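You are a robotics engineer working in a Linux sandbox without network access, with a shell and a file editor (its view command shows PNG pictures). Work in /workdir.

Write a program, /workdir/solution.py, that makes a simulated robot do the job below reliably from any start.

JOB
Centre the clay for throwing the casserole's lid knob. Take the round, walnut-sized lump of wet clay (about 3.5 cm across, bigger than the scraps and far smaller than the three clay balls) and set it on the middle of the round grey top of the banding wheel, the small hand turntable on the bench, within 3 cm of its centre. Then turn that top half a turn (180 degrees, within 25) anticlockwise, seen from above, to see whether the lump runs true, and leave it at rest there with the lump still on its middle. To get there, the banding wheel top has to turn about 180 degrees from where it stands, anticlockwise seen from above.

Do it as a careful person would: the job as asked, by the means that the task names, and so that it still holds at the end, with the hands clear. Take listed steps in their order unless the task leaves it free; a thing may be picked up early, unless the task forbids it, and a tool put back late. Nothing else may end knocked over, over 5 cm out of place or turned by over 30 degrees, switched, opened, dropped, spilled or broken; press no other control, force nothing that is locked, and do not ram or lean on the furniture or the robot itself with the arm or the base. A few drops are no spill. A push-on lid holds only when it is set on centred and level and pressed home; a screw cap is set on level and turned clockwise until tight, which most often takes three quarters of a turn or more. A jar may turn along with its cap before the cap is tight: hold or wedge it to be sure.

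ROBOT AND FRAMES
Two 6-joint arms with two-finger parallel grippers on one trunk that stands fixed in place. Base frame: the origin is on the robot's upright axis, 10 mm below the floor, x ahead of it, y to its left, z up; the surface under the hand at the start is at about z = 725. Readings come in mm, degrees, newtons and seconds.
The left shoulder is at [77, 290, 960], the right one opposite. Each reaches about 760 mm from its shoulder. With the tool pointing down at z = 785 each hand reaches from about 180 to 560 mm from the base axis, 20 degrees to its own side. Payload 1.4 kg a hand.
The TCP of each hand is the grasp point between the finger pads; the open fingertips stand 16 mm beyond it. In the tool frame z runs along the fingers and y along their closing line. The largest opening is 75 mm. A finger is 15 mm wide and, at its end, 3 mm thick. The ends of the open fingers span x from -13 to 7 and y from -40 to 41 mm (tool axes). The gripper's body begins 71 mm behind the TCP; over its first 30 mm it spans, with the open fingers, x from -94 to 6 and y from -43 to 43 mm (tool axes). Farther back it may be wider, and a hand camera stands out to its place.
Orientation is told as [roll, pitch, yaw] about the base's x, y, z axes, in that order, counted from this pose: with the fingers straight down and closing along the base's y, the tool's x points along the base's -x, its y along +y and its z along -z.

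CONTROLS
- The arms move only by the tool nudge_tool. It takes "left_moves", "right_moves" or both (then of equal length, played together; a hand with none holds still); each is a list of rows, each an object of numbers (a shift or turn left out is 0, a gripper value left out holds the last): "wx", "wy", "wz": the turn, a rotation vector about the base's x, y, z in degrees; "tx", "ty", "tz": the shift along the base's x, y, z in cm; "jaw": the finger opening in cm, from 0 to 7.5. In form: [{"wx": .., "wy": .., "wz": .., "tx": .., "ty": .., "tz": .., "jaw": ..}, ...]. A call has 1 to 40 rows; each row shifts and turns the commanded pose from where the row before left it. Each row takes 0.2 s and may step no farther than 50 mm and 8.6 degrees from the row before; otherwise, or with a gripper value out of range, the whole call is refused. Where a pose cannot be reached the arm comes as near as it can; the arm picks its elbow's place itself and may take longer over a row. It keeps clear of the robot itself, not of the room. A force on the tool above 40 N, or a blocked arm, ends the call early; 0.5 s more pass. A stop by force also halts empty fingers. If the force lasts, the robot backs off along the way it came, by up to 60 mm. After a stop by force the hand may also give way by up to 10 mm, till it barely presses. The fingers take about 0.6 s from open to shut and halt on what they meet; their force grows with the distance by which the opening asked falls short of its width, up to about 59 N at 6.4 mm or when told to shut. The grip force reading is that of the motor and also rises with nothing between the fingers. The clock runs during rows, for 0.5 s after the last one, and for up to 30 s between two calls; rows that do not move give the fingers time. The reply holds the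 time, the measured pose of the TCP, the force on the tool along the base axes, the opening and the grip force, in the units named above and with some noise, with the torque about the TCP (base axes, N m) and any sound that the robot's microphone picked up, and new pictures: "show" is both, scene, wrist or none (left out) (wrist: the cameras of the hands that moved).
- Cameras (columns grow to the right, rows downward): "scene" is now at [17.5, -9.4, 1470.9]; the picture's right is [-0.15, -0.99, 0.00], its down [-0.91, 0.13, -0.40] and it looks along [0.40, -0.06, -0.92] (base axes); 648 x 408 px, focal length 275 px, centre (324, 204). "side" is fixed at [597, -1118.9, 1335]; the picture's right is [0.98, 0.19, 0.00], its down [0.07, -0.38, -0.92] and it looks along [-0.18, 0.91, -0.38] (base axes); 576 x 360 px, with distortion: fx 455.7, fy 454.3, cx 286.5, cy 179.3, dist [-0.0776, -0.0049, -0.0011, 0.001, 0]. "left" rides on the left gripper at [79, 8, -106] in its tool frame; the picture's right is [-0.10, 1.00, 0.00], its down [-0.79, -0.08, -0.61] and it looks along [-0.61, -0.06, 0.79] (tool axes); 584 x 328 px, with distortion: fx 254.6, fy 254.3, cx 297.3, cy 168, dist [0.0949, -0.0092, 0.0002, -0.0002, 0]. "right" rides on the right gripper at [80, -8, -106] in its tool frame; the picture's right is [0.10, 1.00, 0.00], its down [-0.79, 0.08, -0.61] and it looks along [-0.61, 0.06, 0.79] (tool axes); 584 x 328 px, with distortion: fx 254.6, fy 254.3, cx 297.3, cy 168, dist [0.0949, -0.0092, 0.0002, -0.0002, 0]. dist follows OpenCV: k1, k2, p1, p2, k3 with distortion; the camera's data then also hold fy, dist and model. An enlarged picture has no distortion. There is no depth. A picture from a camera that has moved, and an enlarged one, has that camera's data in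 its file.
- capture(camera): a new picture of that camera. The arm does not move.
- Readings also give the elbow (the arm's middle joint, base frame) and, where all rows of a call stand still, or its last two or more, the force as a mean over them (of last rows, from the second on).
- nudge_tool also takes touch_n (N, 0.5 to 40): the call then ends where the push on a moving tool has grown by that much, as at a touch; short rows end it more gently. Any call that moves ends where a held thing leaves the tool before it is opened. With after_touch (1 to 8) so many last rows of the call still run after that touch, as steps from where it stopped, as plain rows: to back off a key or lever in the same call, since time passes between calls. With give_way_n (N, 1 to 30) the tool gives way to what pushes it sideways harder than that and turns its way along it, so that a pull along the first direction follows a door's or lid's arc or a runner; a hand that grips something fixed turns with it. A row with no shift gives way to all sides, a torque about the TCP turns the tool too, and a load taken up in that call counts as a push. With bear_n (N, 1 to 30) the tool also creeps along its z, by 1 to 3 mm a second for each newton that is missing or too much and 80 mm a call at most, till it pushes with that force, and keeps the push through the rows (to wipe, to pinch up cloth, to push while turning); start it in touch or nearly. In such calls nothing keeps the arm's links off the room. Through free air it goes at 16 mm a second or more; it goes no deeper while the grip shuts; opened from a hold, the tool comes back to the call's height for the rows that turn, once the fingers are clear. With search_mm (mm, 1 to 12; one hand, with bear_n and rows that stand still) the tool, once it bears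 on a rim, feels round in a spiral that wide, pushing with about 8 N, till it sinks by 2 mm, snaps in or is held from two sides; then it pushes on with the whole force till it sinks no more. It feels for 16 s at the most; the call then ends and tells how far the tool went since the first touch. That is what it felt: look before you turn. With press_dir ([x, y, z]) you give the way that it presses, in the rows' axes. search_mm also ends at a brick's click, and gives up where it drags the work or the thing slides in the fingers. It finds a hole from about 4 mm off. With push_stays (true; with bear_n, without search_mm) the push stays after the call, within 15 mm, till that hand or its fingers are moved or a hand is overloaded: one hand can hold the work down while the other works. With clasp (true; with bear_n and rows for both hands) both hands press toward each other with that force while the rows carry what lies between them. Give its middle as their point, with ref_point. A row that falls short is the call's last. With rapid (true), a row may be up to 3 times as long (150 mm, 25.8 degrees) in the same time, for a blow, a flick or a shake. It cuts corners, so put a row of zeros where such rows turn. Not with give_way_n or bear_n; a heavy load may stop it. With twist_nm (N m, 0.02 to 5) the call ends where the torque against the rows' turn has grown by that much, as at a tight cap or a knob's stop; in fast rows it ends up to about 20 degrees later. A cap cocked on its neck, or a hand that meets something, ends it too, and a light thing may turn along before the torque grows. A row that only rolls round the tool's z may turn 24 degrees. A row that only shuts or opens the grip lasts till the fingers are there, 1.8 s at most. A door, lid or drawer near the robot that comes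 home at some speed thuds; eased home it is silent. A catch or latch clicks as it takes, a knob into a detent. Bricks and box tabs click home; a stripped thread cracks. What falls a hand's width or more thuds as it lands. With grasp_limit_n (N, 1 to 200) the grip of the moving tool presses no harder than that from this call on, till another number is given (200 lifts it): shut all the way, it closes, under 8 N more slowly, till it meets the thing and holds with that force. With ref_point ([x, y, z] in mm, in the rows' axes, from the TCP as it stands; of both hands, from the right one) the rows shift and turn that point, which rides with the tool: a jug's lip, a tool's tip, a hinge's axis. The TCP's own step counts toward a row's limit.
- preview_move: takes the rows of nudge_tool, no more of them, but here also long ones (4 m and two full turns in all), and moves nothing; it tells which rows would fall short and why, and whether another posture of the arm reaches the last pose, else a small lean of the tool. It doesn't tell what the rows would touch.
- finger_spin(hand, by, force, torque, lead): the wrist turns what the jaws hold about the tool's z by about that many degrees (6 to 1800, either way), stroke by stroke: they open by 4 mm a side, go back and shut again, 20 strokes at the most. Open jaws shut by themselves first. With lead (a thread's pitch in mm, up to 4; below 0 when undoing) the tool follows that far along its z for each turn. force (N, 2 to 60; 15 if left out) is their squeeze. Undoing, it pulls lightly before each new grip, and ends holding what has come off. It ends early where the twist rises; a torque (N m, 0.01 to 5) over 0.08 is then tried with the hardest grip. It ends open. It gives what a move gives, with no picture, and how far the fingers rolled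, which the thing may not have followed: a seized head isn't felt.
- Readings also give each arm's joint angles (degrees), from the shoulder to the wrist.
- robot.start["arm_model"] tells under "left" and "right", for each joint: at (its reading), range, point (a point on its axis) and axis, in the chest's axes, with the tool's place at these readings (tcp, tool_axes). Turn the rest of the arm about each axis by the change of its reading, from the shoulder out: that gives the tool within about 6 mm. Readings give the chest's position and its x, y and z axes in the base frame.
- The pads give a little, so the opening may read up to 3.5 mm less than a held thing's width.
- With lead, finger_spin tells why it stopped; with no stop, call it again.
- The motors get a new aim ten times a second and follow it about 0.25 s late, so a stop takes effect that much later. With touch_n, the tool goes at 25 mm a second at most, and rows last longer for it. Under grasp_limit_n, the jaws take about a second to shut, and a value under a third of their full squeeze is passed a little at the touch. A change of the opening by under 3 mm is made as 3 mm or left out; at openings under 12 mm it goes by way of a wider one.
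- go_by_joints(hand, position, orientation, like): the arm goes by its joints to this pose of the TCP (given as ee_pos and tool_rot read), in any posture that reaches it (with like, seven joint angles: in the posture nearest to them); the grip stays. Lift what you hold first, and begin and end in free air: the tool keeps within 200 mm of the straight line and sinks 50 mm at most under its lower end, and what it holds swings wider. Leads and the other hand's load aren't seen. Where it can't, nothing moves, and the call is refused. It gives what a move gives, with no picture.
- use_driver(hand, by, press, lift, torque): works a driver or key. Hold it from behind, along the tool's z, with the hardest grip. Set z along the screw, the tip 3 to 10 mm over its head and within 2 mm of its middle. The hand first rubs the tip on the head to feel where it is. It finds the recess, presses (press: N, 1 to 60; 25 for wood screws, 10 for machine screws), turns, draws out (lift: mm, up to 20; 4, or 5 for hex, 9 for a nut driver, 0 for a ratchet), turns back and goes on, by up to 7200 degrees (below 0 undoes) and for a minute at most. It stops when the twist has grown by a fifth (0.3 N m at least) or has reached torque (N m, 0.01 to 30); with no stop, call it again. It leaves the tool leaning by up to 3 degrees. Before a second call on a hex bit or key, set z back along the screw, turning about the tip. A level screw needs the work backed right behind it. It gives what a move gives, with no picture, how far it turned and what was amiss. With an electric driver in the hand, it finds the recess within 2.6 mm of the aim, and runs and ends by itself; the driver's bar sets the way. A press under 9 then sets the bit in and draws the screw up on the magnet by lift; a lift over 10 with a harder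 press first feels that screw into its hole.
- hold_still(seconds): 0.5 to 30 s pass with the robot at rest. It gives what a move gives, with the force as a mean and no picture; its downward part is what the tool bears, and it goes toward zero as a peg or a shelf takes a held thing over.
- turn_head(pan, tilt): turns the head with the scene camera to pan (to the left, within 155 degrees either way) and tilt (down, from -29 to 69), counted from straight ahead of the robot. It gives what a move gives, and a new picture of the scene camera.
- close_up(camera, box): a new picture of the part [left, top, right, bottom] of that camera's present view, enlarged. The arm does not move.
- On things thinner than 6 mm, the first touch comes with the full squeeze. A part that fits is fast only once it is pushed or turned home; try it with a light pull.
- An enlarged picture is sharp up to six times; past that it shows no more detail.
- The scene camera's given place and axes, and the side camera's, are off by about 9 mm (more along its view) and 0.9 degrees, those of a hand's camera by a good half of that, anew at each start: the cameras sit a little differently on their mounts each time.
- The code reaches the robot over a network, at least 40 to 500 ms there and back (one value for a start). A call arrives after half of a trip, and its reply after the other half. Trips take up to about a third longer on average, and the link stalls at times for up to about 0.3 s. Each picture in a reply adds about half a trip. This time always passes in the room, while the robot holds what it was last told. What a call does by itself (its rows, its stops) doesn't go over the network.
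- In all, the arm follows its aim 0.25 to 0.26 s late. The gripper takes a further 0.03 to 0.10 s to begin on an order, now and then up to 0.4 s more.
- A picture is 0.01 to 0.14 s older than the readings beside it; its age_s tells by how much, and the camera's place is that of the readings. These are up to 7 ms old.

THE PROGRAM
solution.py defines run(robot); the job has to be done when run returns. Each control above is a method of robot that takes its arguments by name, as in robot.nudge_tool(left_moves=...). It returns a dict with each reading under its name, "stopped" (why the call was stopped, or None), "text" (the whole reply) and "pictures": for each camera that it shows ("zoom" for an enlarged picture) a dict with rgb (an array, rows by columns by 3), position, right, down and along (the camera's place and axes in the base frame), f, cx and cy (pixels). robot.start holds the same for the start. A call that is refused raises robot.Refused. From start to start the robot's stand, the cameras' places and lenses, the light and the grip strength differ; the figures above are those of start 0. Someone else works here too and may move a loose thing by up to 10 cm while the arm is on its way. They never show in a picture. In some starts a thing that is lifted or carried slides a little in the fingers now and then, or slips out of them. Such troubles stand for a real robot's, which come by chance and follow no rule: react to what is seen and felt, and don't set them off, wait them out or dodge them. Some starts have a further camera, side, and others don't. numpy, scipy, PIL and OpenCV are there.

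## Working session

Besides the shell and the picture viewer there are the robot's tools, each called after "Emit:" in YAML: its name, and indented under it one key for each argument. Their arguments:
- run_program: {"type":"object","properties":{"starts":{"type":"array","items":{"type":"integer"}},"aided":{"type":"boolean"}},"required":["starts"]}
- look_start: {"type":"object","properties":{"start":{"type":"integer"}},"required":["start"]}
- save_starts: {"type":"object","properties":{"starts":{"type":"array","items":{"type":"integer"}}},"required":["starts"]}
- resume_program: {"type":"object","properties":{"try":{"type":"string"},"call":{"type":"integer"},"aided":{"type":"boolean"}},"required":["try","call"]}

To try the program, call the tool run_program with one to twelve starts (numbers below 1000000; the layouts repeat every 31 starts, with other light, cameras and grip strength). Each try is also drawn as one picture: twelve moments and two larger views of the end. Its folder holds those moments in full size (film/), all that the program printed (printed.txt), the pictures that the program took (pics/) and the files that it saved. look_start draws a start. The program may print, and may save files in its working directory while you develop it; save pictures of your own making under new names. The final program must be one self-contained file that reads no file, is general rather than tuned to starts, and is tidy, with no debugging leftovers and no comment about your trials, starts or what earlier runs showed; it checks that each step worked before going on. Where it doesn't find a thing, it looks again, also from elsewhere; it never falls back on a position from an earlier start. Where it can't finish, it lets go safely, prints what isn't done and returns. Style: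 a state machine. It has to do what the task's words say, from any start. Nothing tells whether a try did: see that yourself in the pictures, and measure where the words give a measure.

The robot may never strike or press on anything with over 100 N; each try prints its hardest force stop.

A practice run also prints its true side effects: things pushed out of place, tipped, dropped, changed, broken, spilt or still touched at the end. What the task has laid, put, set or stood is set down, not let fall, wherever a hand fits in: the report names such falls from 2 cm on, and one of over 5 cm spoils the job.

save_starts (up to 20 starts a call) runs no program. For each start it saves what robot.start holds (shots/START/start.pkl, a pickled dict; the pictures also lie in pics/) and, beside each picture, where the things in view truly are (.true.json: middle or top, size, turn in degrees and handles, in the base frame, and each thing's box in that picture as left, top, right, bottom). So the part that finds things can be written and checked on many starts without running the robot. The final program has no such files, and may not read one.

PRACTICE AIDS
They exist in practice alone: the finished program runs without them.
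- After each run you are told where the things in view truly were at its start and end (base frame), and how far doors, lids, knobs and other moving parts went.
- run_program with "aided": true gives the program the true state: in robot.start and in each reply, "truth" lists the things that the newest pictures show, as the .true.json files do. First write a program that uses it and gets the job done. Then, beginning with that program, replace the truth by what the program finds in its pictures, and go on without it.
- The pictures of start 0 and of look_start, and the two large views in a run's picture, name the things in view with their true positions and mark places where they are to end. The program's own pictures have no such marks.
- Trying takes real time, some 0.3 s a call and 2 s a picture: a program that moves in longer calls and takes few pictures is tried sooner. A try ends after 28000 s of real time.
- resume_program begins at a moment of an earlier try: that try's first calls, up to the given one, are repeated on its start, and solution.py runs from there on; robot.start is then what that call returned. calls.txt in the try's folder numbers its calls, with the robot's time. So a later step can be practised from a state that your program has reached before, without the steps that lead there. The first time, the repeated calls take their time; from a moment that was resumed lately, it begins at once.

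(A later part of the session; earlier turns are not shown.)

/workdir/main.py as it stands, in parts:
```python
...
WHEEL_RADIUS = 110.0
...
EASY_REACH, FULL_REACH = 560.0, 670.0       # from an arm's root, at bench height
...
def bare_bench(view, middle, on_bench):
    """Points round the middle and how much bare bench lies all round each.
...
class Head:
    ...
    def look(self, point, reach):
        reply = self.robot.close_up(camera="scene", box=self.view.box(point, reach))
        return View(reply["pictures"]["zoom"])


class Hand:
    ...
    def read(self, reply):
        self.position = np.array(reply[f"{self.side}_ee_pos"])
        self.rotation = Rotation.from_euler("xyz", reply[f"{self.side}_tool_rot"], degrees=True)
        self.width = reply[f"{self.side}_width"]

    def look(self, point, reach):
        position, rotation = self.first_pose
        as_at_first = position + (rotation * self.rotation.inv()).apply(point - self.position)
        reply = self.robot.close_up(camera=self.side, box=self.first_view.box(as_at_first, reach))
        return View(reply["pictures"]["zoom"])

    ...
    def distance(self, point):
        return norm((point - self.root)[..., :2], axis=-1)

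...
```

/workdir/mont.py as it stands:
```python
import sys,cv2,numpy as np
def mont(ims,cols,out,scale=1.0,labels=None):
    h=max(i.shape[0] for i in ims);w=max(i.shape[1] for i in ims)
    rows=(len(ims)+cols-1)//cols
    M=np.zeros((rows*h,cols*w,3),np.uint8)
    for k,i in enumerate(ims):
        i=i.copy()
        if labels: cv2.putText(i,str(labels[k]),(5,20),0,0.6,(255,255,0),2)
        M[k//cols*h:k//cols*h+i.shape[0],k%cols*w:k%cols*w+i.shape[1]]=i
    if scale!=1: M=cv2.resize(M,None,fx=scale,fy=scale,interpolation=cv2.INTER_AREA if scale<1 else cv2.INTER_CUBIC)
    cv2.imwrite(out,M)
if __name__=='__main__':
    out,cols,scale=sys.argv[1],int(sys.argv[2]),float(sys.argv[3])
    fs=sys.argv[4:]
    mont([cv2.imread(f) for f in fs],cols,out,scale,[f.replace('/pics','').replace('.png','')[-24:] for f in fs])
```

View /workdir/v/a.png

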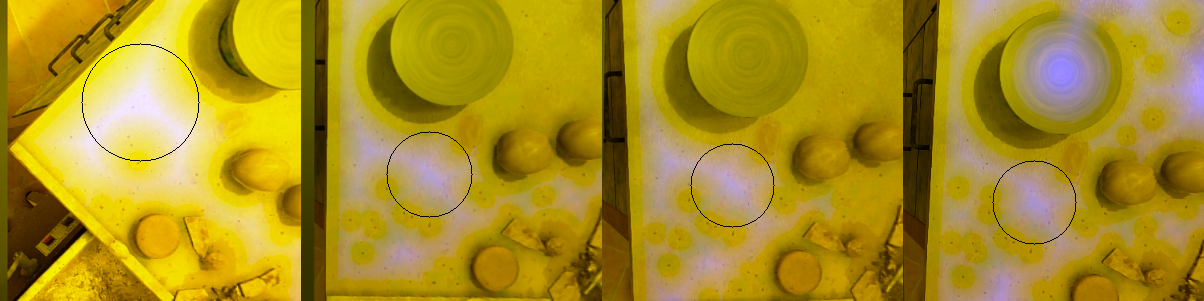

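```bash
cd /workdir && wc -l main.py && sed -n 1,420p main.py
```

```text
855 main.py
"""Set the small clay lump on the middle of the banding wheel, then turn the wheel half a turn.

The head camera finds the things and checks the results, the hand cameras guide the last
centimetres, and heights are felt. Lengths are in mm and angles in degrees, in the base frame.
"""
from collections import namedtuple
from contextlib import suppress

import cv2
import numpy as np
from numpy.linalg import norm
from scipy import ndimage, signal
from scipy.optimize import least_squares
from scipy.spatial.transform import Rotation

UP = np.array([0.0, 0.0, 1.0])
SPOKES = np.exp(2j * np.pi * np.arange(72) / 72)

# The things.
BENCH_ABOUT = 725.0         # only where the search for the wheel begins
WHEEL_RADIUS = 110.0
WHEEL_HEIGHT = 81.0
LUMP_RADIUS = 17.0
LUMP_MIDDLE = 14.0          # height of its middle over what it lies on
LUMP_WIDTHS = (22.0, 44.0)  # the opening of fingers that hold it

# What counts as seen.
LUMP_SCORE = 1.3            # to follow the lump from one picture to the next
LUMP_FOUND = 1.42           # to go and have a closer look
LUMP_SURE = 1.7             # to take hold of it
MOST_DISCORD = 16.0
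WHEEL_SCORE = 0.23
STREAK_MATCH = 0.22

# What counts as done.
HALF_TURN = 180.0
TURN_TOLERANCE = 9.0
CENTRED_BEFORE_TURN = 17.0
CENTRED_AFTER_TURN = 25.0
MOST_SURVEYS = 16
MOST_SETBACKS = 8

# The arms.
ARM_SPAN = 500.0            # shoulder to wrist, with the elbow still a little bent
EASY_REACH, FULL_REACH = 560.0, 670.0       # from an arm's root, at bench height
LEAST_LEAN, PUSH_LEAN, GRIP_LEAN, MOST_LEAN = 8, 12, 22, 55
FINGERTIP = 18.0            # height of the TCP over what the fingertips rest on
FINGER_MIDDLE = 7.0         # how far beyond the TCP the middle of the leaning fingers lies
SWAY = 5.0                  # soft joints put a sinking hand this far out, a rising one this far in
OPENING = 6.2               # cm
GENTLE_GRIP = 5.5           # N
PUSH_RADIUS = 83.0          # where the fingertips drive the wheel

# Where to look from: the head's pan and tilt; how far a hand stands back from and over a thing.
HEAD_POSES = ((0, 57), (-28, 52), (28, 48))
LUMP_LOOKS = ((100, 105), (30, 74), (12, 40))
WHEEL_LOOKS = ((25, 105), (55, 130), (0, 85))

Lump = namedtuple("Lump", "score centre radius")
Wheel = namedtuple("Wheel", "score centre slope")
Sighting = namedtuple("Sighting", "tcp camera lump")


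class Setback(Exception):
    """A step did not work."""


# ---------------------------------------------------------------------------- pictures

def unit(vector):
    return vector / norm(vector)


def blur(image, sigma):
    return cv2.GaussianBlur(image, (0, 0), sigma)


def saturation(rgb):
    return (rgb[..., 0] - rgb[..., 2]) / (rgb[..., 0] + 1)


def log_colour(rgb):
    return np.log(rgb + np.float32([20, 20, 60]))


def grid(half, pitch):
    """A square of places round zero, as complex numbers: column + i row."""
    steps = np.arange(-half, half + pitch / 2, pitch)
    return steps[None, :] + 1j * steps[:, None]


def look_up(image, places):
    return ndimage.map_coordinates(image, [places.imag, places.real], order=1, mode="nearest")


class View:
    """A picture with the geometry of its camera. Pixels are complex: column + i row."""

    def __init__(self, picture):
        self.rgb = np.asarray(picture["rgb"], np.float32)
        self.height, self.width = self.rgb.shape[:2]
        self.position = np.asarray(picture["position"], float)
        self.axes = np.array([picture["right"], picture["down"], picture["along"]], float)
        self.f = picture["f"]
        self.centre = complex(picture["cx"], picture["cy"])

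    def project(self, points):
        x, y, z = np.moveaxis((points - self.position) @ self.axes.T, -1, 0)
        return self.centre + self.f * (x + 1j * y) / np.maximum(z, 1.0)

    def holds(self, pixels, margin=2):
        return ((pixels.real >= margin) & (pixels.real < self.width - margin)
                & (pixels.imag >= margin) & (pixels.imag < self.height - margin))

    def shows(self, pixels):
        """Which pixels are in the picture and not on the robot's black hands."""
        return self.holds(pixels) & (look_up(self.rgb[..., 0], pixels) > 75)

    def pixels_per_mm(self, point):
        return self.f / norm(point - self.position)

    def box(self, point, reach):
        """The part of the picture that shows this far to either side of the point."""
        size = np.array([self.width, self.height])
        half = size * min(reach * self.pixels_per_mm(point) / self.width, 0.45)
        pixel = self.project(point)
        middle = np.clip([pixel.real, pixel.imag], half, size - half)
        return [int(edge) for edge in np.r_[middle - half, middle + half]]

    def at_height(self, point, z):
        """Where the line of sight through the point comes to this height."""
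        ray = point - self.position
        return self.position + ray * (z - self.position[2]) / ray[2]

    def sample(self, points, pitch):
        """The colours at an array of points that lie pitch apart, and which are in view."""
        pixels = self.project(points)
        sigma = max(0.3, 0.4 * pitch * self.pixels_per_mm(points.mean((0, 1))))
        rgb = cv2.remap(blur(self.rgb, sigma), np.float32(pixels.real), np.float32(pixels.imag),
                        cv2.INTER_LINEAR, borderMode=cv2.BORDER_REPLICATE)
        return rgb, self.holds(pixels)

    def facing(self, point, places):
        """Places round a point, laid out in the plane that faces the camera."""
        ray = point - self.position
        across = unit(np.cross(ray, UP))
        places = np.asarray(places)[..., None]
        return point + places.real * across + places.imag * unit(np.cross(ray, across))


def edge_field(image, faint):
    """Edge normals as doubled angles; their strength levels off at 1 above the faint slope."""
    slope = np.atleast_3d(cv2.Sobel(image, -1, 1, 0) + 1j * cv2.Sobel(image, -1, 0, 1)) / 8
    return (slope ** 2).mean(-1) / ((abs(slope) ** 2).mean(-1) + faint ** 2)


def ring_votes(edges, places, radius, width, mode):
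    """For each place, how well the edges round it follow a circle of this radius."""
    ring = np.exp(-0.5 * ((abs(places) - radius) / width) ** 2)
    return signal.fftconvolve(edges, ring * np.exp(-2j * np.angle(places)) / ring.sum(), mode).real


def best_loop(gain, bend_cost):
    """The smooth path once round a table of spokes by radii that gathers the most gain."""
    count = len(gain)
    total, steps = np.zeros(gain.shape[1]), []
    for row in np.vstack([gain, gain]):
        padded = np.pad(total, 1, constant_values=-np.inf)
        options = np.stack([padded[:-2] - bend_cost, total, padded[2:] - bend_cost])
        steps.append(options.argmax(0) - 1)
        total = options.max(0) + row
    path = [total.argmax()]
    for step in steps[:0:-1]:
        path.append(path[-1] + step[path[-1]])
    return np.roll(path[::-1][count // 2:count // 2 + count], count // 2)


# ---------------------------------------------------------------------------- seeing the lump

def weakest_third(values, sectors):
    return np.sort(values.reshape(sectors, -1).mean(1))[:sectors // 3].mean()


def rate_lump(view, spot):
    """Trace a walnut-sized outline near the spot and rate it as a round lump of wet clay."""
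    pitch, half = 0.5, 36
    places = grid(half, pitch)
    rgb, seen = view.sample(view.facing(spot, places), pitch)
    smooth = blur(log_colour(rgb), 0.8)
    shading = edge_field(smooth, 0.006) * seen
    edges = edge_field(smooth - blur(smooth, 3), 0.006) * seen

    kernel = grid(24, pitch)
    disc, around = abs(kernel) < 17, (abs(kernel) > 20) & (abs(kernel) < 24)
    votes = np.max([ring_votes(edges, kernel, r, 1.2, "valid") for r in (15.5, 17, 18.5, 20)], 0)
    votes += 0.5 * signal.fftconvolve(abs(edges), disc / disc.sum() - around / around.sum(), "valid")
    centre = grid(half - 24, pitch).flat[votes.argmax()]

    radii = np.arange(14, 23, 0.4)
    for _ in range(2):
        web = (centre + SPOKES[:, None] * radii + half * (1 + 1j)) / pitch
        gain = (look_up(edges, web) * SPOKES[:, None] ** -2).real
        loop = best_loop(gain, 0.3)
        centre += 2 * (radii[loop] * SPOKES).mean()
    radius = radii[loop].mean()
    outline = gain[np.arange(len(SPOKES)), loop]
    halo = (look_up(shading, web) * SPOKES[:, None] ** -2).real
    roundness = (votes.max() + outline.mean()
                 + 0.7 * (weakest_third(outline, 18) + weakest_third(halo, 12)))

    inside = abs(places - centre) < 0.8 * radius
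    colour = saturation(blur(rgb, 0.8))[inside]
    glint = min(np.median(colour) - np.percentile(colour, 0.5), 0.2)
    paleness = max(0.73 - np.median(colour), 0)
    jumble = max(np.ptp(np.percentile(smooth[inside, 0], [15, 85])) - 0.5, 0)
    lit = seen[inside].mean() * (np.median(rgb[inside, 0]) > 40)
    score = (roundness + glint - 3 * paleness - jumble) * lit
    return Lump(score, view.facing(spot, centre), radius)


def find_lump(view, near, reach, height=None):
    """The best lump within reach of a point, or None. Its range is that of the point,
    or, where a height is given, that at which the line of sight comes to this height."""
    places = grid(reach + 25, 1.0)
    points = view.facing(near, places)
    rgb, seen = view.sample(points, 1.0)
    edges = edge_field(blur(log_colour(rgb), 0.7), 0.008) * seen
    votes = ring_votes(edges, grid(30, 1.0), LUMP_RADIUS + 1, 2.5, "same")
    votes *= (blur(saturation(rgb), 6) > 0.55) & (abs(places) < reach)
    peaks = (votes == ndimage.maximum_filter(votes, 13)) & (votes > 0.05)
    spots = points[peaks][np.argsort(-votes[peaks])][:int(6 + reach / 20)]
    if height is not None:
        spots = [view.at_height(spot, height) for spot in spots]
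    best = max((rate_lump(view, spot) for spot in spots), key=lambda lump: lump.score, default=None)
    return best if best and best.score > LUMP_SCORE else None


def locate_lump(sightings, guess, felt_height=None):
    """The TCP reading that puts the fingers round the lump, and how badly the sightings disagree.

    The error of the hand's orientation reading and the lump's radius are fitted along with it.
    """
    prior, spread = np.r_[guess, 0, 0, 0, LUMP_RADIUS], np.r_[40.0, 40, 20, 3, 3, 3, 1]
    if felt_height is not None:
        prior[2], spread[2] = felt_height, 3

    def misfit(trial):
        place, twist, radius = trial[:3], Rotation.from_rotvec(trial[3:6], degrees=True), trial[6]
        terms = [(trial - prior) / spread]
        for tcp, camera, lump in sightings:
            ray, seen = tcp + twist.apply(place - tcp) - camera, lump.centre - camera
            scale = norm(ray) / norm(seen)
            terms.append((scale * seen - ray) / (1 + 0.02 * norm(place - tcp)))
            terms.append([(scale * lump.radius - radius) / 0.6])
        return np.concatenate(terms)

    fit = least_squares(misfit, prior, x_scale=spread, loss="soft_l1")
    return fit.x[:3], fit.cost


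# ---------------------------------------------------------------------------- seeing the wheel

def on_disc(centre, slope, places):
    """Places (x + i y) on a nearly level disc, as points."""
    rise = places.real * slope[..., 0] + places.imag * slope[..., 1]
    return centre + np.stack(np.broadcast_arrays(places.real, places.imag, rise), -1)


def circle_pixels(view, poses, radius=WHEEL_RADIUS):
    """A circle's pixels and their outward normals, for disc poses (x, y, z and two slopes)."""
    pixels = view.project(on_disc(poses[..., None, :3], poses[..., None, 3:], radius * SPOKES))
    along = np.roll(pixels, -1, -1) - np.roll(pixels, 1, -1)
    return pixels, 1j * along / (abs(along) + 1e-9)


def mean_seen(values, seen):
    """The mean over what is in view, marked down where that is under half."""
    return (values * seen).sum(-1) / np.maximum(seen.sum(-1), seen.shape[-1] / 2)


def rim_contrast(view, poses, gap):
    """How much of each disc's rim is greyer just inside than just outside."""
    tint = blur(saturation(view.rgb), gap / 2.5)
    pixels, normals = circle_pixels(view, poses)
    step = look_up(tint, pixels + gap * normals) - look_up(tint, pixels - gap * normals)
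    return mean_seen(np.tanh(step / 0.05), view.shows(pixels))


def ring_pattern(view, poses):
    """How well the smears on each disc run round its centre."""
    smears = edge_field(blur(saturation(view.rgb), 1.2), 0.002)
    scores = []
    for radius in (25, 40, 55, 70, 85):
        pixels, normals = circle_pixels(view, poses, radius)
        scores.append(mean_seen((look_up(smears, pixels) * normals.conj() ** 2).real, view.shows(pixels)))
    return np.mean(scores, 0)


def grey_discs(view, centres, count):
    """Those of the centres that look most like the middle of a smeared grey disc, well apart."""
    poses = np.pad(centres, ((0, 0), (0, 2)))
    scores = rim_contrast(view, poses, 3.0) + 2 * ring_pattern(view, poses)
    for _ in range(count):
        best = centres[scores.argmax()]
        scores[norm(centres - best, axis=1) < WHEEL_RADIUS] = -1
        yield best


def search_wheel(view, guess, spread):
    """Narrow a cloud of poses round the guess down to the one that fits the picture best."""
    random = np.random.default_rng(0)
    poses = guess + spread * random.normal(size=(4000, 5))
    gap, scatter = 0.1 * WHEEL_RADIUS * view.pixels_per_mm(guess[:3]), 0.4 * spread
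    for _ in range(6):
        scores = (rim_contrast(view, poses, gap) + 2 * ring_pattern(view, poses)
                  - 0.005 * (((poses - guess) / spread) ** 2).sum(1))
        best = poses[np.argsort(-scores)[:30]]
        poses = np.vstack([best, np.repeat(best, 30, 0) + scatter * random.normal(size=(900, 5))])
        gap, scatter = max(0.7 * gap, 2.5), 0.65 * scatter
    return best[0]


def find_wheel(view, near, tilt):
    """The wheel's top near a point, or None. The camera's level may be off by about tilt."""
    guess, spread = np.r_[near, 0, 0], np.r_[20, 20, 14, np.radians([tilt, tilt])]
    pose = search_wheel(view, guess, spread)
    edges = edge_field(blur(log_colour(view.rgb), 0.8), 0.02)
    for band in (9, 4, 2):
        pixels, normals = circle_pixels(view, pose)
        seen = view.shows(pixels)
        web = pixels[:, None] + normals[:, None] * np.arange(-band, band + 0.1, 0.5)
        gain = (look_up(edges, web) * normals[:, None].conj() ** 2).real * seen[:, None]
        loop = np.arange(len(SPOKES)), best_loop(gain, 0.05)
        found = gain[loop] > 0.05

        def gaps(trial):
            return ((circle_pixels(view, trial)[0] - web[loop]) * normals.conj()).real

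        pose = least_squares(lambda trial: np.r_[gaps(trial)[found], (trial - guess) / spread],
                             pose, x_scale=spread, loss="soft_l1").x
    score = mean_seen(found & (abs(gaps(pose)) < 1.5), seen) * ring_pattern(view, pose)
    return Wheel(score, pose[:3], pose[3:]) if score > WHEEL_SCORE else None


def streaks(view, wheel):
    """The clay smears on the wheel's top, unrolled: a row a degree, a column a radius."""
    places = np.exp(1j * np.radians(np.arange(360)))[:, None] * np.arange(45, WHEEL_RADIUS - 6)
    points = on_disc(wheel.centre, wheel.slope, places)
    tint = saturation(view.sample(points, 1.0)[0])
    tint = (ndimage.gaussian_filter(tint, (2, 0.7), mode=("wrap", "nearest"))
            - ndimage.gaussian_filter(tint, (2, 5), mode=("wrap", "nearest")))
    tint -= np.median(tint, 0)
    tint = np.tanh(tint / (3 * np.median(abs(tint)) + 1e-6))
    return unit(tint) * view.shows(view.project(points))


def turn_between(before, after):
    """How far the smears have gone anticlockwise (0 to 359), and how well they match there."""
    spectrum = np.fft.rfft(after, axis=0) * np.fft.rfft(before, axis=0).conj()
    match = np.fft.irfft(spectrum.sum(1))
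    return float(match.argmax()), match.max()


# ---------------------------------------------------------------------------- seeing the bench

def bare_bench(view, middle, on_bench):
    """Points round the middle and how much bare bench lies all round each.

    The bench is the plain area that holds most of the points on_bench.
    """
    half, pitch = 300, 2.0
    points = on_disc(middle, np.zeros(2), grid(half, pitch))
    rgb, seen = view.sample(points, pitch)
    plain = seen & (abs(edge_field(blur(log_colour(rgb), 1.2), 0.03)) < 0.5)
    room = ndimage.distance_transform_edt(plain) * pitch
    areas = ndimage.label(room > 20)[0]
    columns, rows = np.int32((np.clip(on_bench - middle, -half, half)[:, :2] + half) / pitch).T
    votes = np.bincount(areas[rows, columns])
    votes[0] = 0
    return points.reshape(-1, 3), (room * (areas == votes.argmax())).ravel()


# ---------------------------------------------------------------------------- the robot

def heading(angle):
    return np.array([np.cos(np.radians(angle)), np.sin(np.radians(angle)), 0.0])


class Head:
    """The scene camera."""

    def __init__(self, robot):
        self.robot = robot
        self.view = View(robot.start["pictures"]["scene"])

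    def turn(self, pan, tilt):
        self.view = View(self.robot.turn_head(pan=pan, tilt=tilt)["pictures"]["scene"])

    def gaze(self, z):
        """The point at this height that it looks straight at."""
        return self.view.at_height(self.view.position + self.view.axes[2], z)

    def look(self, point, reach):
        reply = self.robot.close_up(camera="scene", box=self.view.box(point, reach))
        return View(reply["pictures"]["zoom"])


class Hand:
    """An arm with its camera. Rows are steps from the commanded pose, which is kept as the aim.

    The fingers always point down, leaning away from the arm's root and closing across that way.
    """

    def __init__(self, robot, side):
        self.robot, self.side = robot, side
        self.read(robot.start)
        self.aim = self.first_pose = self.position, self.rotation
        self.first_view = View(robot.start["pictures"][side])
        joints = np.array(robot.start["arm_model"][side]["point"]) + robot.start["chest position"]
        self.root = np.r_[joints[0, :2], joints[1, 2]]
```

```bash
cd /workdir && sed -n 420,860p main.py
```

```text
        self.root = np.r_[joints[0, :2], joints[1, 2]]
        self.shoulder = norm(joints[1] - self.root)
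        self.wrist = self.rotation.inv().apply(joints[4] - self.position)
        self.parked = False

    def read(self, reply):
        self.position = np.array(reply[f"{self.side}_ee_pos"])
        self.rotation = Rotation.from_euler("xyz", reply[f"{self.side}_tool_rot"], degrees=True)
        self.width = reply[f"{self.side}_width"]

    def look(self, point, reach):
        position, rotation = self.first_pose
        as_at_first = position + (rotation * self.rotation.inv()).apply(point - self.position)
        reply = self.robot.close_up(camera=self.side, box=self.first_view.box(as_at_first, reach))
        return View(reply["pictures"]["zoom"])

    def bearing(self, point):
        x, y, _ = point - self.root
        return np.degrees(np.arctan2(y, x))

    def distance(self, point):
        return norm((point - self.root)[..., :2], axis=-1)

    def before(self, point, back, up):
        return point - back * heading(self.bearing(point)) + up * UP

    def pose(self, point, lean):
        return point, Rotation.from_euler("xyz", [0, -lean, self.bearing(point)], degrees=True)

    @property
    def lean(self):
        return round(-self.aim[1].as_euler("xyz", degrees=True)[1])

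    def lean_for(self, point, least=LEAST_LEAN):
        """The smallest lean at which the arm reaches the point."""
        shoulder = self.root + self.shoulder * heading(self.bearing(point))
        for lean in range(least, MOST_LEAN):
            if norm(point + self.pose(point, lean)[1].apply(self.wrist) - shoulder) < ARM_SPAN:
                return lean
        return MOST_LEAN

    def follow(self, poses, jaw=None, **options):
        """Lead the aim through the poses, a row each."""
        rows = []
        for (start, was), (end, now) in zip([self.aim] + poses, poses):
            step = np.r_[(end - start) / 10, (now * was.inv()).as_rotvec(degrees=True)]
            rows.append(dict(zip(("tx", "ty", "tz", "wx", "wy", "wz"), step.tolist())))
        if jaw is not None:
            rows[0]["jaw"] = jaw
        reply = self.robot.nudge_tool(**{f"{self.side}_moves": rows}, **options)
        self.read(reply)
        self.aim, self.parked = poses[-1], False
        astray = norm(self.aim[0] - self.position) > 45
        if reply["stopped"] or astray or "out of reach" in reply["text"]:
            self.aim = self.position, self.rotation
        if reply["stopped"] or astray:
            raise Setback(reply["stopped"] or f"the {self.side} hand fell short")

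    def glide(self, pose, pace, jaw=None):
        """Go straight to a pose, by at most the pace in a row."""
        start, was = self.aim
        shift, turn = pose[0] - start, (pose[1] * was.inv()).as_rotvec()
        count = int(min(max(norm(shift) / pace, np.degrees(norm(turn)) / 7) + 1, 40))
        self.follow([(start + share * shift, Rotation.from_rotvec(share * turn) * was)
                     for share in np.arange(1, count + 1) / count], jaw)

    def move(self, point, lean=LEAST_LEAN, pace=35.0, jaw=None):
        self.glide(self.pose(point, self.lean_for(point, lean)), pace, jaw)

    def shift(self, step):
        self.glide((self.aim[0] + step, self.aim[1]), 10.0)

    def rise(self, height):
        """Go up, leading outward at first so that the hand does not sway back as it starts."""
        clear = self.before(self.aim[0], -2.5 * SWAY, 5)
        self.move(clear, self.lean, pace=7.0)
        self.move(clear + (height - 5) * UP, self.lean, pace=10.0)

    def lower(self, point, leeway):
        """Sink onto a point whose height is known to within the leeway, till the hand rests.

        Friction in the joints can hold the hand up too, so a halt counts as a touch only after
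        the hand has been sinking freely, or with the aim well below it.
        """
        heights, sinking = [self.position[2]] * 3, False
        while len(heights) < 50:
            self.shift(-3 * UP)
            heights.append(self.position[2])
            sunk = heights[-4] - heights[-1]
            above, pressed = heights[-1] - point[2], heights[-1] - self.aim[0][2]
            sinking = sinking or sunk > 6.5
            if sunk < 2.5 and above < leeway and (sinking or pressed > 14):
                return
            if pressed > 28 or above < -leeway:
                break
        raise Setback(f"the {self.side} hand did not come to rest where it should")

    def relax(self):
        """Take the push off what the hand touches, without moving."""
        self.glide((self.position, self.rotation), 6.0)

    def set_fingers(self, jaw):
        self.follow([self.aim], jaw, grasp_limit_n=GENTLE_GRIP)

    def holds_lump(self):
        self.read(self.robot.hold_still(seconds=0.7))
        return LUMP_WIDTHS[0] < self.width < LUMP_WIDTHS[1]

    def park(self):
        """Go up clear of the bench, then aside out of the head's view."""
        if self.parked:
            return
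        depth = self.root[2] - self.position[2]
        if depth > 30:
            self.move(self.before(self.position, 0.1 * self.distance(self.position), depth), pace=25.0)
        self.move(self.root + 305 * heading(np.copysign(36, self.root[1])) + 55 * UP, pace=42.0)
        self.aim, self.parked = (self.position, self.rotation), True


# ---------------------------------------------------------------------------- the job

class Job:
    """The state machine: each state does its step, checks it and returns the next state.

    survey -> plan -> reach -> grasp -> carry -> set_down -> survey -> turn -> survey -> finish.
    Where no hand reaches both things, the first round only brings the lump to the other hand.
    A setback in any state leads to recover -> withdraw -> survey, and in the end to give_up.
    """

    def __init__(self, robot):
        self.robot = robot
        self.head = Head(robot)
        self.hands = Hand(robot, "left"), Hand(robot, "right")
        self.surveys = self.setbacks = 0

        self.wheel = None           # as the head sees it
        self.smears = None          # the pattern on its top before anything touched it
        self.turned = 0.0
        self.goal = None            # the angle to turn it to, fixed when the turning begins

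        self.lump = None            # where the lump lies, or was taken from
        self.first_guess = None
        self.sightings = []
        self.carrier = self.hands[0]
        self.grip_lean = GRIP_LEAN
        self.relay = None           # where the other hand is to take the lump over, if it has to
        self.seat = None            # where the carrier is to set it down
        self.leeway = 0.0           # how well the height of the seat is known
        self.set_by_hand = False
        self.centred = False

    # Looking.

    def wheel_candidates(self):
        if self.wheel:
            yield self.wheel.centre
        for pose in HEAD_POSES:
            self.head.turn(*pose)
            middle = self.head.gaze(BENCH_ABOUT + WHEEL_HEIGHT)
            centres = on_disc(middle, np.zeros(2), grid(380, 8).ravel())
            yield from grey_discs(self.head.look(middle, 560), centres, 3)

    def look_for_wheel(self):
        """Find the wheel with the head and return the picture that shows it."""
        for candidate in self.wheel_candidates():
            view = self.head.look(candidate, 240)
            wheel = find_wheel(view, candidate, tilt=1.0)
            if wheel:
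                self.wheel = wheel
                return view
        raise Setback("the banding wheel is not in sight")

    def read_turn(self, view=None):
        """Bring the wheel's angle up to date from its smears, and return the change."""
        view = view or self.head.look(self.wheel.centre, 240)
        angle, match = turn_between(self.smears, streaks(view, self.wheel))
        if match < STREAK_MATCH:
            raise Setback("the smears on the wheel can't be made out")
        change = (angle - self.turned + 180) % 360 - 180
        self.turned += change
        return change

    def look_for_lump(self):
        """Search what the hands reach: with the head, then more widely, then from the hands."""
        height = self.wheel.centre[2] - WHEEL_HEIGHT + LUMP_MIDDLE
        for by_hand, xs, ys in ((False, (400, 660), (-280, 0, 280)),
                                (False, (290, 530, 780), (-420, -140, 140, 420)),
                                (True, (450, 640), (-230, -70, 70, 230))):
            lumps = []
            for spot in (np.array([x, y, height]) for y in ys for x in xs):
                camera = self.head
                if by_hand:
                    camera = self.nearest_hand(spot)
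                    self.park_hands(but=camera)
                    camera.move(camera.before(spot, 130, 210), jaw=OPENING)
                lumps.append(find_lump(camera.look(spot, 215), spot, 250, height))
            best = max(filter(None, lumps), key=lambda lump: lump.score, default=None)
            if best and best.score > LUMP_FOUND:
                return best.centre
        raise Setback("the lump is not in sight")

    def look_for_relay(self):
        """The barest spot of the bench that both hands reach with ease."""
        middle = np.array([480, 0, self.wheel.centre[2] - WHEEL_HEIGHT])
        between = np.linspace(self.lump, self.wheel.centre, 40)[:28]
        points, room = bare_bench(self.head.look(middle, 420), middle, between)
        for hand in self.hands:
            room = room * (abs(hand.distance(points) - (EASY_REACH - 60)) < 90)
        if room.max() < 45:
            raise Setback("there is no bare spot to pass the lump on")
        return points[room.argmax()]

    def sight_lump(self, reach, felt_height=None):
        """Look at the lump from the carrier and refine its place. Tells whether it was seen."""
        view = self.carrier.look(self.lump, reach + 45)
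        lump = find_lump(view, self.lump, reach)
        if lump:
            self.sightings.append(Sighting(self.carrier.position, view.position, lump))
        self.lump, discord = locate_lump(self.sightings, self.first_guess, felt_height)
        if discord > MOST_DISCORD:
            raise Setback("the sightings of the lump don't agree")
        return lump is not None

    def sight_wheel(self, hand):
        """The wheel's middle as this hand's readings have it, and how well its height is known."""
        centre = self.wheel.centre
        stand_off = 0.3 * max(hand.distance(centre) - 470, 0)
        for back, up in WHEEL_LOOKS:
            hand.move(hand.before(centre, stand_off + back, up), pace=28.0)
            wheel = find_wheel(hand.look(centre, 260), centre, tilt=3.5)
            if wheel:
                levelling = Rotation.from_rotvec([-wheel.slope[1], wheel.slope[0], 0])
                return hand.position + levelling.apply(wheel.centre - hand.position), 26.0
        self.read_turn()
        return centre, 45.0

    # Choosing and moving the hands.

    def nearest_hand(self, point):
        return min(self.hands, key=lambda hand: hand.distance(point))

    def choose_carrier(self):
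        """A hand that reaches both lump and wheel, best the same as before, else the nearer."""
        for hand in (self.carrier, *self.hands):
            if max(hand.distance(self.lump), hand.distance(self.wheel.centre)) < FULL_REACH:
                return hand
        return self.nearest_hand(self.lump)

    def park_hands(self, but=None):
        for hand in self.hands:
            if hand is not but and not hand.parked:
                hand.park()

    def hover_near(self, place):
        """Bring the carrier nearly over a place, high enough to clear the wheel."""
        hand, up = self.carrier, self.wheel.centre[2] + 75 - place[2]
        hand.move(hand.before(place, 0.1 * hand.distance(place), up), pace=22.0)

    # The states.

    def survey(self):
        """With the hands out of the way, see how things stand and choose the next step."""
        self.surveys += 1
        self.park_hands()
        view = self.look_for_wheel()
        if self.smears is None:
            self.smears = streaks(view, self.wheel)
        self.read_turn(view)
        middle = self.wheel.centre + LUMP_MIDDLE * UP
        lump = find_lump(view, middle, WHEEL_RADIUS, middle[2])
        offset = norm(lump.centre - middle) if lump else np.inf
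        limit = CENTRED_BEFORE_TURN if self.goal is None else CENTRED_AFTER_TURN
        self.centred = self.set_by_hand and offset < limit
        if self.centred and self.goal is None:
            self.goal = HALF_TURN + np.clip(self.turned / 2, -10, 10)
        if self.centred and abs(self.goal - self.turned) < TURN_TOLERANCE:
            print(f"The lump is {offset:.0f} mm off the middle, the top at {self.turned:.0f} degrees.")
            return self.finish
        if self.surveys >= MOST_SURVEYS:
            return self.give_up
        if self.centred:
            return self.turn
        self.lump = lump.centre if offset < WHEEL_RADIUS else self.look_for_lump()
        return self.plan

    def plan(self):
        """Choose the hand that takes the lump and, if it can't reach the wheel, the relay spot."""
        self.park_hands()
        hand = self.carrier = self.choose_carrier()
        direct = (hand.distance(self.wheel.centre) < FULL_REACH
                  or hand is self.nearest_hand(self.wheel.centre))
        self.relay = None if direct else self.look_for_relay()
        end = self.wheel.centre if direct else self.relay
        self.grip_lean = min(hand.lean_for(end + 36 * UP, GRIP_LEAN), 36)
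        return self.reach

    def reach(self):
        """Bring the open hand over the lump, looking at it from ever nearer."""
        hand, self.sightings, self.first_guess = self.carrier, [], self.lump
        room = max(hand.distance(self.lump) - 380, 25)
        for back, up in LUMP_LOOKS:
            lean = hand.lean_for(self.lump + 36 * UP, self.grip_lean)
            hand.move(hand.before(self.lump, min(back, room), up), lean, jaw=OPENING)
            if not self.sight_lump(30 + 0.4 * back):
                raise Setback("the lump is not where it was seen")
        if max(sighting.lump.score for sighting in self.sightings) < LUMP_SURE:
            raise Setback("from near by this does not look like the lump")
        self.grip_lean = hand.lean
        return self.grasp

    def grasp(self):
        """Feel down till the fingertips rest on either side of the lump, and close on it gently."""
        hand = self.carrier
        for tries_left in (2, 1, 0):
            hand.move(hand.before(self.lump, FINGER_MIDDLE + SWAY, 31), self.grip_lean, pace=10.0)
            hand.lower(self.lump + (FINGERTIP - LUMP_MIDDLE) * UP, 20.0)
            hand.relax()
            self.sight_lump(30, hand.position[2] - FINGERTIP + LUMP_MIDDLE)
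            miss = hand.before(self.lump, FINGER_MIDDLE, 0) - hand.position
            if norm(miss[:2]) < 7 or not tries_left:
                break
            hand.rise(45)
        self.set_by_hand = False
        hand.set_fingers(0.0)
        if not hand.holds_lump():
            raise Setback("the fingers did not close on the lump")
        return self.carry

    def carry(self):
        """Lift the lump clear of its neighbours and bring it over its seat."""
        hand = self.carrier
        hand.rise(35)
        self.hover_near(self.lump)
        if self.relay is None:
            place, self.leeway = self.sight_wheel(hand)
        else:
            place, self.leeway = np.r_[self.relay[:2], self.lump[2] - LUMP_MIDDLE], 30.0
            self.hover_near(place)
        self.seat = hand.before(place, FINGER_MIDDLE + SWAY, FINGERTIP)
        hand.move(self.seat + (self.leeway + 6) * UP, self.grip_lean, pace=15.0)
        if not hand.holds_lump():
            raise Setback("the lump has slipped out")
        return self.set_down

    def set_down(self):
        """Lower the lump till its seat bears it, and let go."""
        hand = self.carrier
        hand.lower(self.seat, self.leeway)
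        hand.relax()
        self.set_by_hand = hand.holds_lump()
        hand.set_fingers(OPENING)
        if hand.holds_lump():
            raise Setback("the fingers did not open")
        hand.rise(45)
        return self.survey

    def turn(self):
        """Press the shut fingertips on the top and lead it round, watching its smears.

        A stroke ends straight beyond the axle, or straight before it if the wheel is far off:
        there the hand's sway on lifting can't flick the top on.
        """
        hand = self.nearest_hand(self.wheel.centre)
        hand.set_fingers(0.0)
        middle, leeway = self.sight_wheel(hand)
        end, longest = hand.bearing(middle), 220
        if hand.distance(middle) + PUSH_RADIUS > EASY_REACH + 40:
            end, longest = end + 180, 66
        stroke = np.clip(self.goal - self.turned, -longest, longest)
        angle, stop_at = end - stroke, self.turned + stroke
        touch = middle + PUSH_RADIUS * heading(angle) + FINGERTIP * UP
        hand.move(touch + (leeway + 12) * UP, PUSH_LEAN, pace=20.0)
        hand.lower(touch, leeway)
        pivot, lean = np.r_[middle[:2], hand.aim[0][2] - 2], hand.lean
        for _ in range(6):
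            sweep = np.clip(stop_at - self.turned, -80, 80)
            if abs(sweep) < 3:
                break
            arc = [pivot + PUSH_RADIUS * heading(angle + part)
                   for part in np.linspace(0, sweep, int(abs(sweep) / 3.5) + 2)[1:]]
            hand.follow([hand.pose(point, hand.lean_for(point + 20 * UP, lean)) for point in arc])
            angle += sweep
            if abs(self.read_turn() - sweep) > 35:
                raise Setback("the top does not follow the fingers")
        hand.relax()
        hand.rise(45)
        return self.survey

    def finish(self):
        """Make sure that the top is at rest."""
        self.robot.hold_still(seconds=1.5)
        if abs(self.read_turn()) > 1:
            raise Setback("the top is still turning")
        print("Done.")
        return None

    def recover(self):
        """Put a held lump back where it was taken."""
        hand = self.carrier
        if hand.holds_lump():
            hand.rise(35)
            self.hover_near(self.lump)
            hand.move(hand.before(self.lump, FINGER_MIDDLE, 40), self.grip_lean, pace=15.0)
            with suppress(Setback):
                hand.lower(self.lump, 35.0)
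        return self.withdraw

    def withdraw(self):
        """Let go, lift the hands off whatever they touch and take them aside."""
        for hand in self.hands:
            if not hand.parked:
                hand.relax()
                if hand.width > 5:
                    hand.set_fingers(OPENING)
                hand.rise(45)
                hand.park()
        return self.survey if self.setbacks < MOST_SETBACKS else self.give_up

    def give_up(self):
        """Say what is left undone."""
        if not self.centred:
            print("Not done: the lump has not been set on the middle of the wheel.")
        print(f"Not done: the half turn; the top was last seen at {self.turned:.0f} degrees.")
        return None


def run(robot):
    job = Job(robot)
    state = job.survey
    while state:
        try:
            state = state()
        except (Setback, robot.Refused) as trouble:
            print(f"Setback in {state.__name__}: {trouble}")
            job.setbacks += 1
            state = job.recover if job.setbacks < 2 * MOST_SETBACKS else job.give_up
```

```bash
cd /workdir && cat dbg.py; cat sm.py; cat rib.py; cat t11.py; ls; ls runs 2>/dev/null | tail -20
```

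```text
# ---- debug wrapper
import pickle as _pk
np.set_printoptions(precision=1,suppress=True,linewidth=200)
_LOG=[]
def _p(*a):
    with open('dbg.txt','a') as f: print(*a,file=f)
def _wrap(name):
    f=globals()[name]
    def g(*a,**k):
        r=f(*a,**k)
        if name in('find_lump','find_wheel'):
            _p('  ',name,'near',a[1],'->',r and ('%.2f'%r.score,r.centre,np.degrees(r[2]) if name=='find_wheel' else round(float(r[2]),1)))
            _LOG.append((name,r and tuple(r)))
        else: _p('  ',name,r[0],'%.2f'%r[1]);_LOG.append((name,r))
        return r
    globals()[name]=g
for _n in('find_lump','find_wheel','locate_lump','turn_between'): _wrap(_n)
def _wm(cls,name):
    f=getattr(cls,name)
    def g(s,*a,**k):
        if name!='follow': _p('==',name,*[x for x in a if isinstance(x,(float,int,np.ndarray))]);_LOG.append((name,[x for x in a if isinstance(x,(float,int,np.ndarray))]));return f(s,*a,**k)
        try: return f(s,*a,**k)
        finally:
            r=_LOG[-1][1];t={x['name']:x for x in r.get('truth',[])} if isinstance(r,dict) else {}
            if isinstance(r,dict) and 'stopped' in r: _p('  ',r['clock'],s.side[0],len(a[0]),'pos',s.position,'err',s.position-a[0][-1][0],'lean',-r[s.side+'_tool_rot'][1],'w',s.width,'Fz',r[s.side+'_wrist_force'][2],t.get('small clay lump',{}).get('centre',''),t.get('banding wheel top',{}).get('now',''),r['stopped'] or '','SHORT' if 'reach' in r['text'] or 'short' in r['text'] else '')
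    g.__name__=name;setattr(cls,name,g)
for _n in('survey','plan','reach','grasp','carry','set_down','turn','finish','recover','give_up'): _wm(Job,_n)
for _n in('follow','lower','relax'): _wm(Hand,_n)
class _R:
    def __init__(s,r): s._r=r;s.start=r.start;s.Refused=r.Refused
    def __getattr__(s,n):
        def g(**k):
            r=getattr(s._r,n)(**k);q=dict(r);q['pictures']={c:{a:b for a,b in p.items() if a!='rgb'} for c,p in r.get('pictures',{}).items()}
            _LOG.append((n,q));return r
        return g
_run=run
def run(robot):
    try: _run(_R(robot))
    finally: _pk.dump(_LOG,open('log.pkl','wb'))
import pickle,sys,glob,numpy as np
from ev import tr
np.set_printoptions(precision=0,suppress=True,linewidth=200)
f=lambda a:'('+','.join('%.0f'%x for x in a)+')'
def rad(v,p,s=1):
    a=np.arctan2(p[1]-300*s,p[0]-60);return [v[0]*np.cos(a)+v[1]*np.sin(a),-v[0]*np.sin(a)+v[1]*np.cos(a),v[2]]
for d in sorted(glob.glob(f'runs/{sys.argv[1]}_*'),key=lambda x:int(x.split('start')[1])):
    log=pickle.load(open(d+'/log.pkl','rb'));o=[];st='';last=None;tgt=None;n=0
    for t,r in log:
        if t in('survey','reach','grasp','carry','set_down','turn','finish','recover','give_up','unstick'): st=t;o.append('|'+t[:4].upper())
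        elif t=='find_lump' and (r or st!='survey'): o.append('L%.2f'%r[0] if r else 'L-')
        elif t=='find_wheel': o.append('W%.2f'%r[0] if r else 'W-')
        elif t=='locate_lump':
            if st=='grasp': o.append('miss'+f(rad(r[0]-last['left_ee_pos'],r[0]))+'c%.0f'%r[1])
            elif r[1]>6: o.append('c%.0f'%r[1])
        elif t=='turn_between':
            if r[1]<.995 and st!='finish': o.append('%.0f°'%r[0]+('(%.2f)'%r[1] if r[1]<.6 else ''))
        elif t=='lower': tgt=r[0];n=0
        elif t=='relax' and tgt is not None:
            h='right' if st=='turn' else 'left'
            if h=='left': o.append('rest'+f(rad(last[h+'_ee_pos']-tgt,tgt))+'ln%.0f'%-last['left_tool_rot'][1])
            tgt=None
        elif t in('nudge_tool','hold_still'):
            last=r
            if 'out of reach' in r['text']: o.append('SHORT')
            if r['stopped']: o.append('STOP:'+r['stopped'][20:60])
            if t=='hold_still' and st!='finish': o.append('w%.0f'%r['left_width'])
    print(d[9:],' '.join(o))
import pickle,sys,glob,numpy as np
from ev import tr
for d in sorted(glob.glob(f'runs/{sys.argv[1]}_*')):
    log=pickle.load(open(d+'/log.pkl','rb'));first={};worst={}
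    for t,r in log:
        if isinstance(r,dict):
            for x in r.get('truth',[]):
                n=x['name']
                if 'centre' not in x or any(k in n for k in('lump','wheel','crumb','scrap','dab')): continue
                a=first.setdefault(n,x);m=np.array(x['centre'])-a['centre'];y=(x.get('yaw',0)-a.get('yaw',0)+180)%360-180
                w=worst.get(n,(0,0,0));worst[n]=(round(np.hypot(*m[:2])),max(w[1],m[2]),y)
    print(d[9:],{k[-10:]:tuple(map(int,v)) for k,v in worst.items() if v[0]>1 or abs(v[2])>1 or v[1]>1})
from main import *
import json,glob,pickle
from mont import mont
ims=[]
for n in (27,24,30,26):
    d=f'runs/012_start{n}/';f=sorted(glob.glob(d+'pics/*_zoom.png'))[0]
    p=json.load(open(f[:-3]+'json'));p['rgb']=cv2.imread(f)[...,::-1];v=View(p)
    log=pickle.load(open(d+'log.pkl','rb'));W=[r for t,r in log if t=='find_wheel' and r][0][1];L=[r for t,r in log if t=='find_lump' and r][0][1]
    m=np.array([480,0,W[2]-81]);P,room=bare_bench(v,m,np.linspace(L,W,40)[:28])
    im=np.uint8(v.sample(P.reshape(301,301,3),2)[0])[...,::-1].copy();im[...,0]=np.clip(room.reshape(301,301)*2.5,0,255)
    for y in(300,-300): room=room*(abs(norm(P[:,:2]-[60,y],axis=1)-500)<90)
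    k=room.argmax();print(P[k],room[k]);cv2.circle(im,(int(k%301),int(k//301)),int(room[k]/2),(0,0,0));ims.append(im)
mont(ims,4,'v/a.png',1)
collect.py
collect2.py
dbg.py
ev.py
exp.py
head.py
kin.py
main.py
main_v1.py
mk.py
mont.py
pics
rib.py
runs
shots
show.py
sm.py
solution.py
start0
summ.py
t1.py
t10.py
t11.py
t2.py
t3.py
t4.py
t5.py
t6.py
t7.py
t8.py
t9.py
v
vis.py
vis_old.py
vis_v2.py
007_start11
007_start12
007_start20
007_start5
008_start0
009_start0
010_start0
011_start0
012_start12
012_start23
012_start24
012_start25
012_start26
012_start27
012_start28
012_start29
012_start30
012_start31
012_start32
012_start33
```

```bash
cd /workdir && python - <<'E'
s=open('main.py').read()
s=s.replace("""        points, room = bare_bench(self.head.look(middle, 420), middle, between)
        for hand in self.hands:
            room = room * (abs(hand.distance(points) - (EASY_REACH - 60)) < 90)
""","""        points, room = bare_bench(self.head.look(middle, 420), middle, between)
        room *= norm((points - self.wheel.centre)[:, :2], axis=1) > 2 * WHEEL_RADIUS
        for hand in self.hands:
            room *= abs(hand.distance(points) - (EASY_REACH - 60)) < 90
""")
open('main.py','w').write(s)
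E
cat main.py dbg.py > solution.py; python -c "import main"
```

```text
(no output)
```

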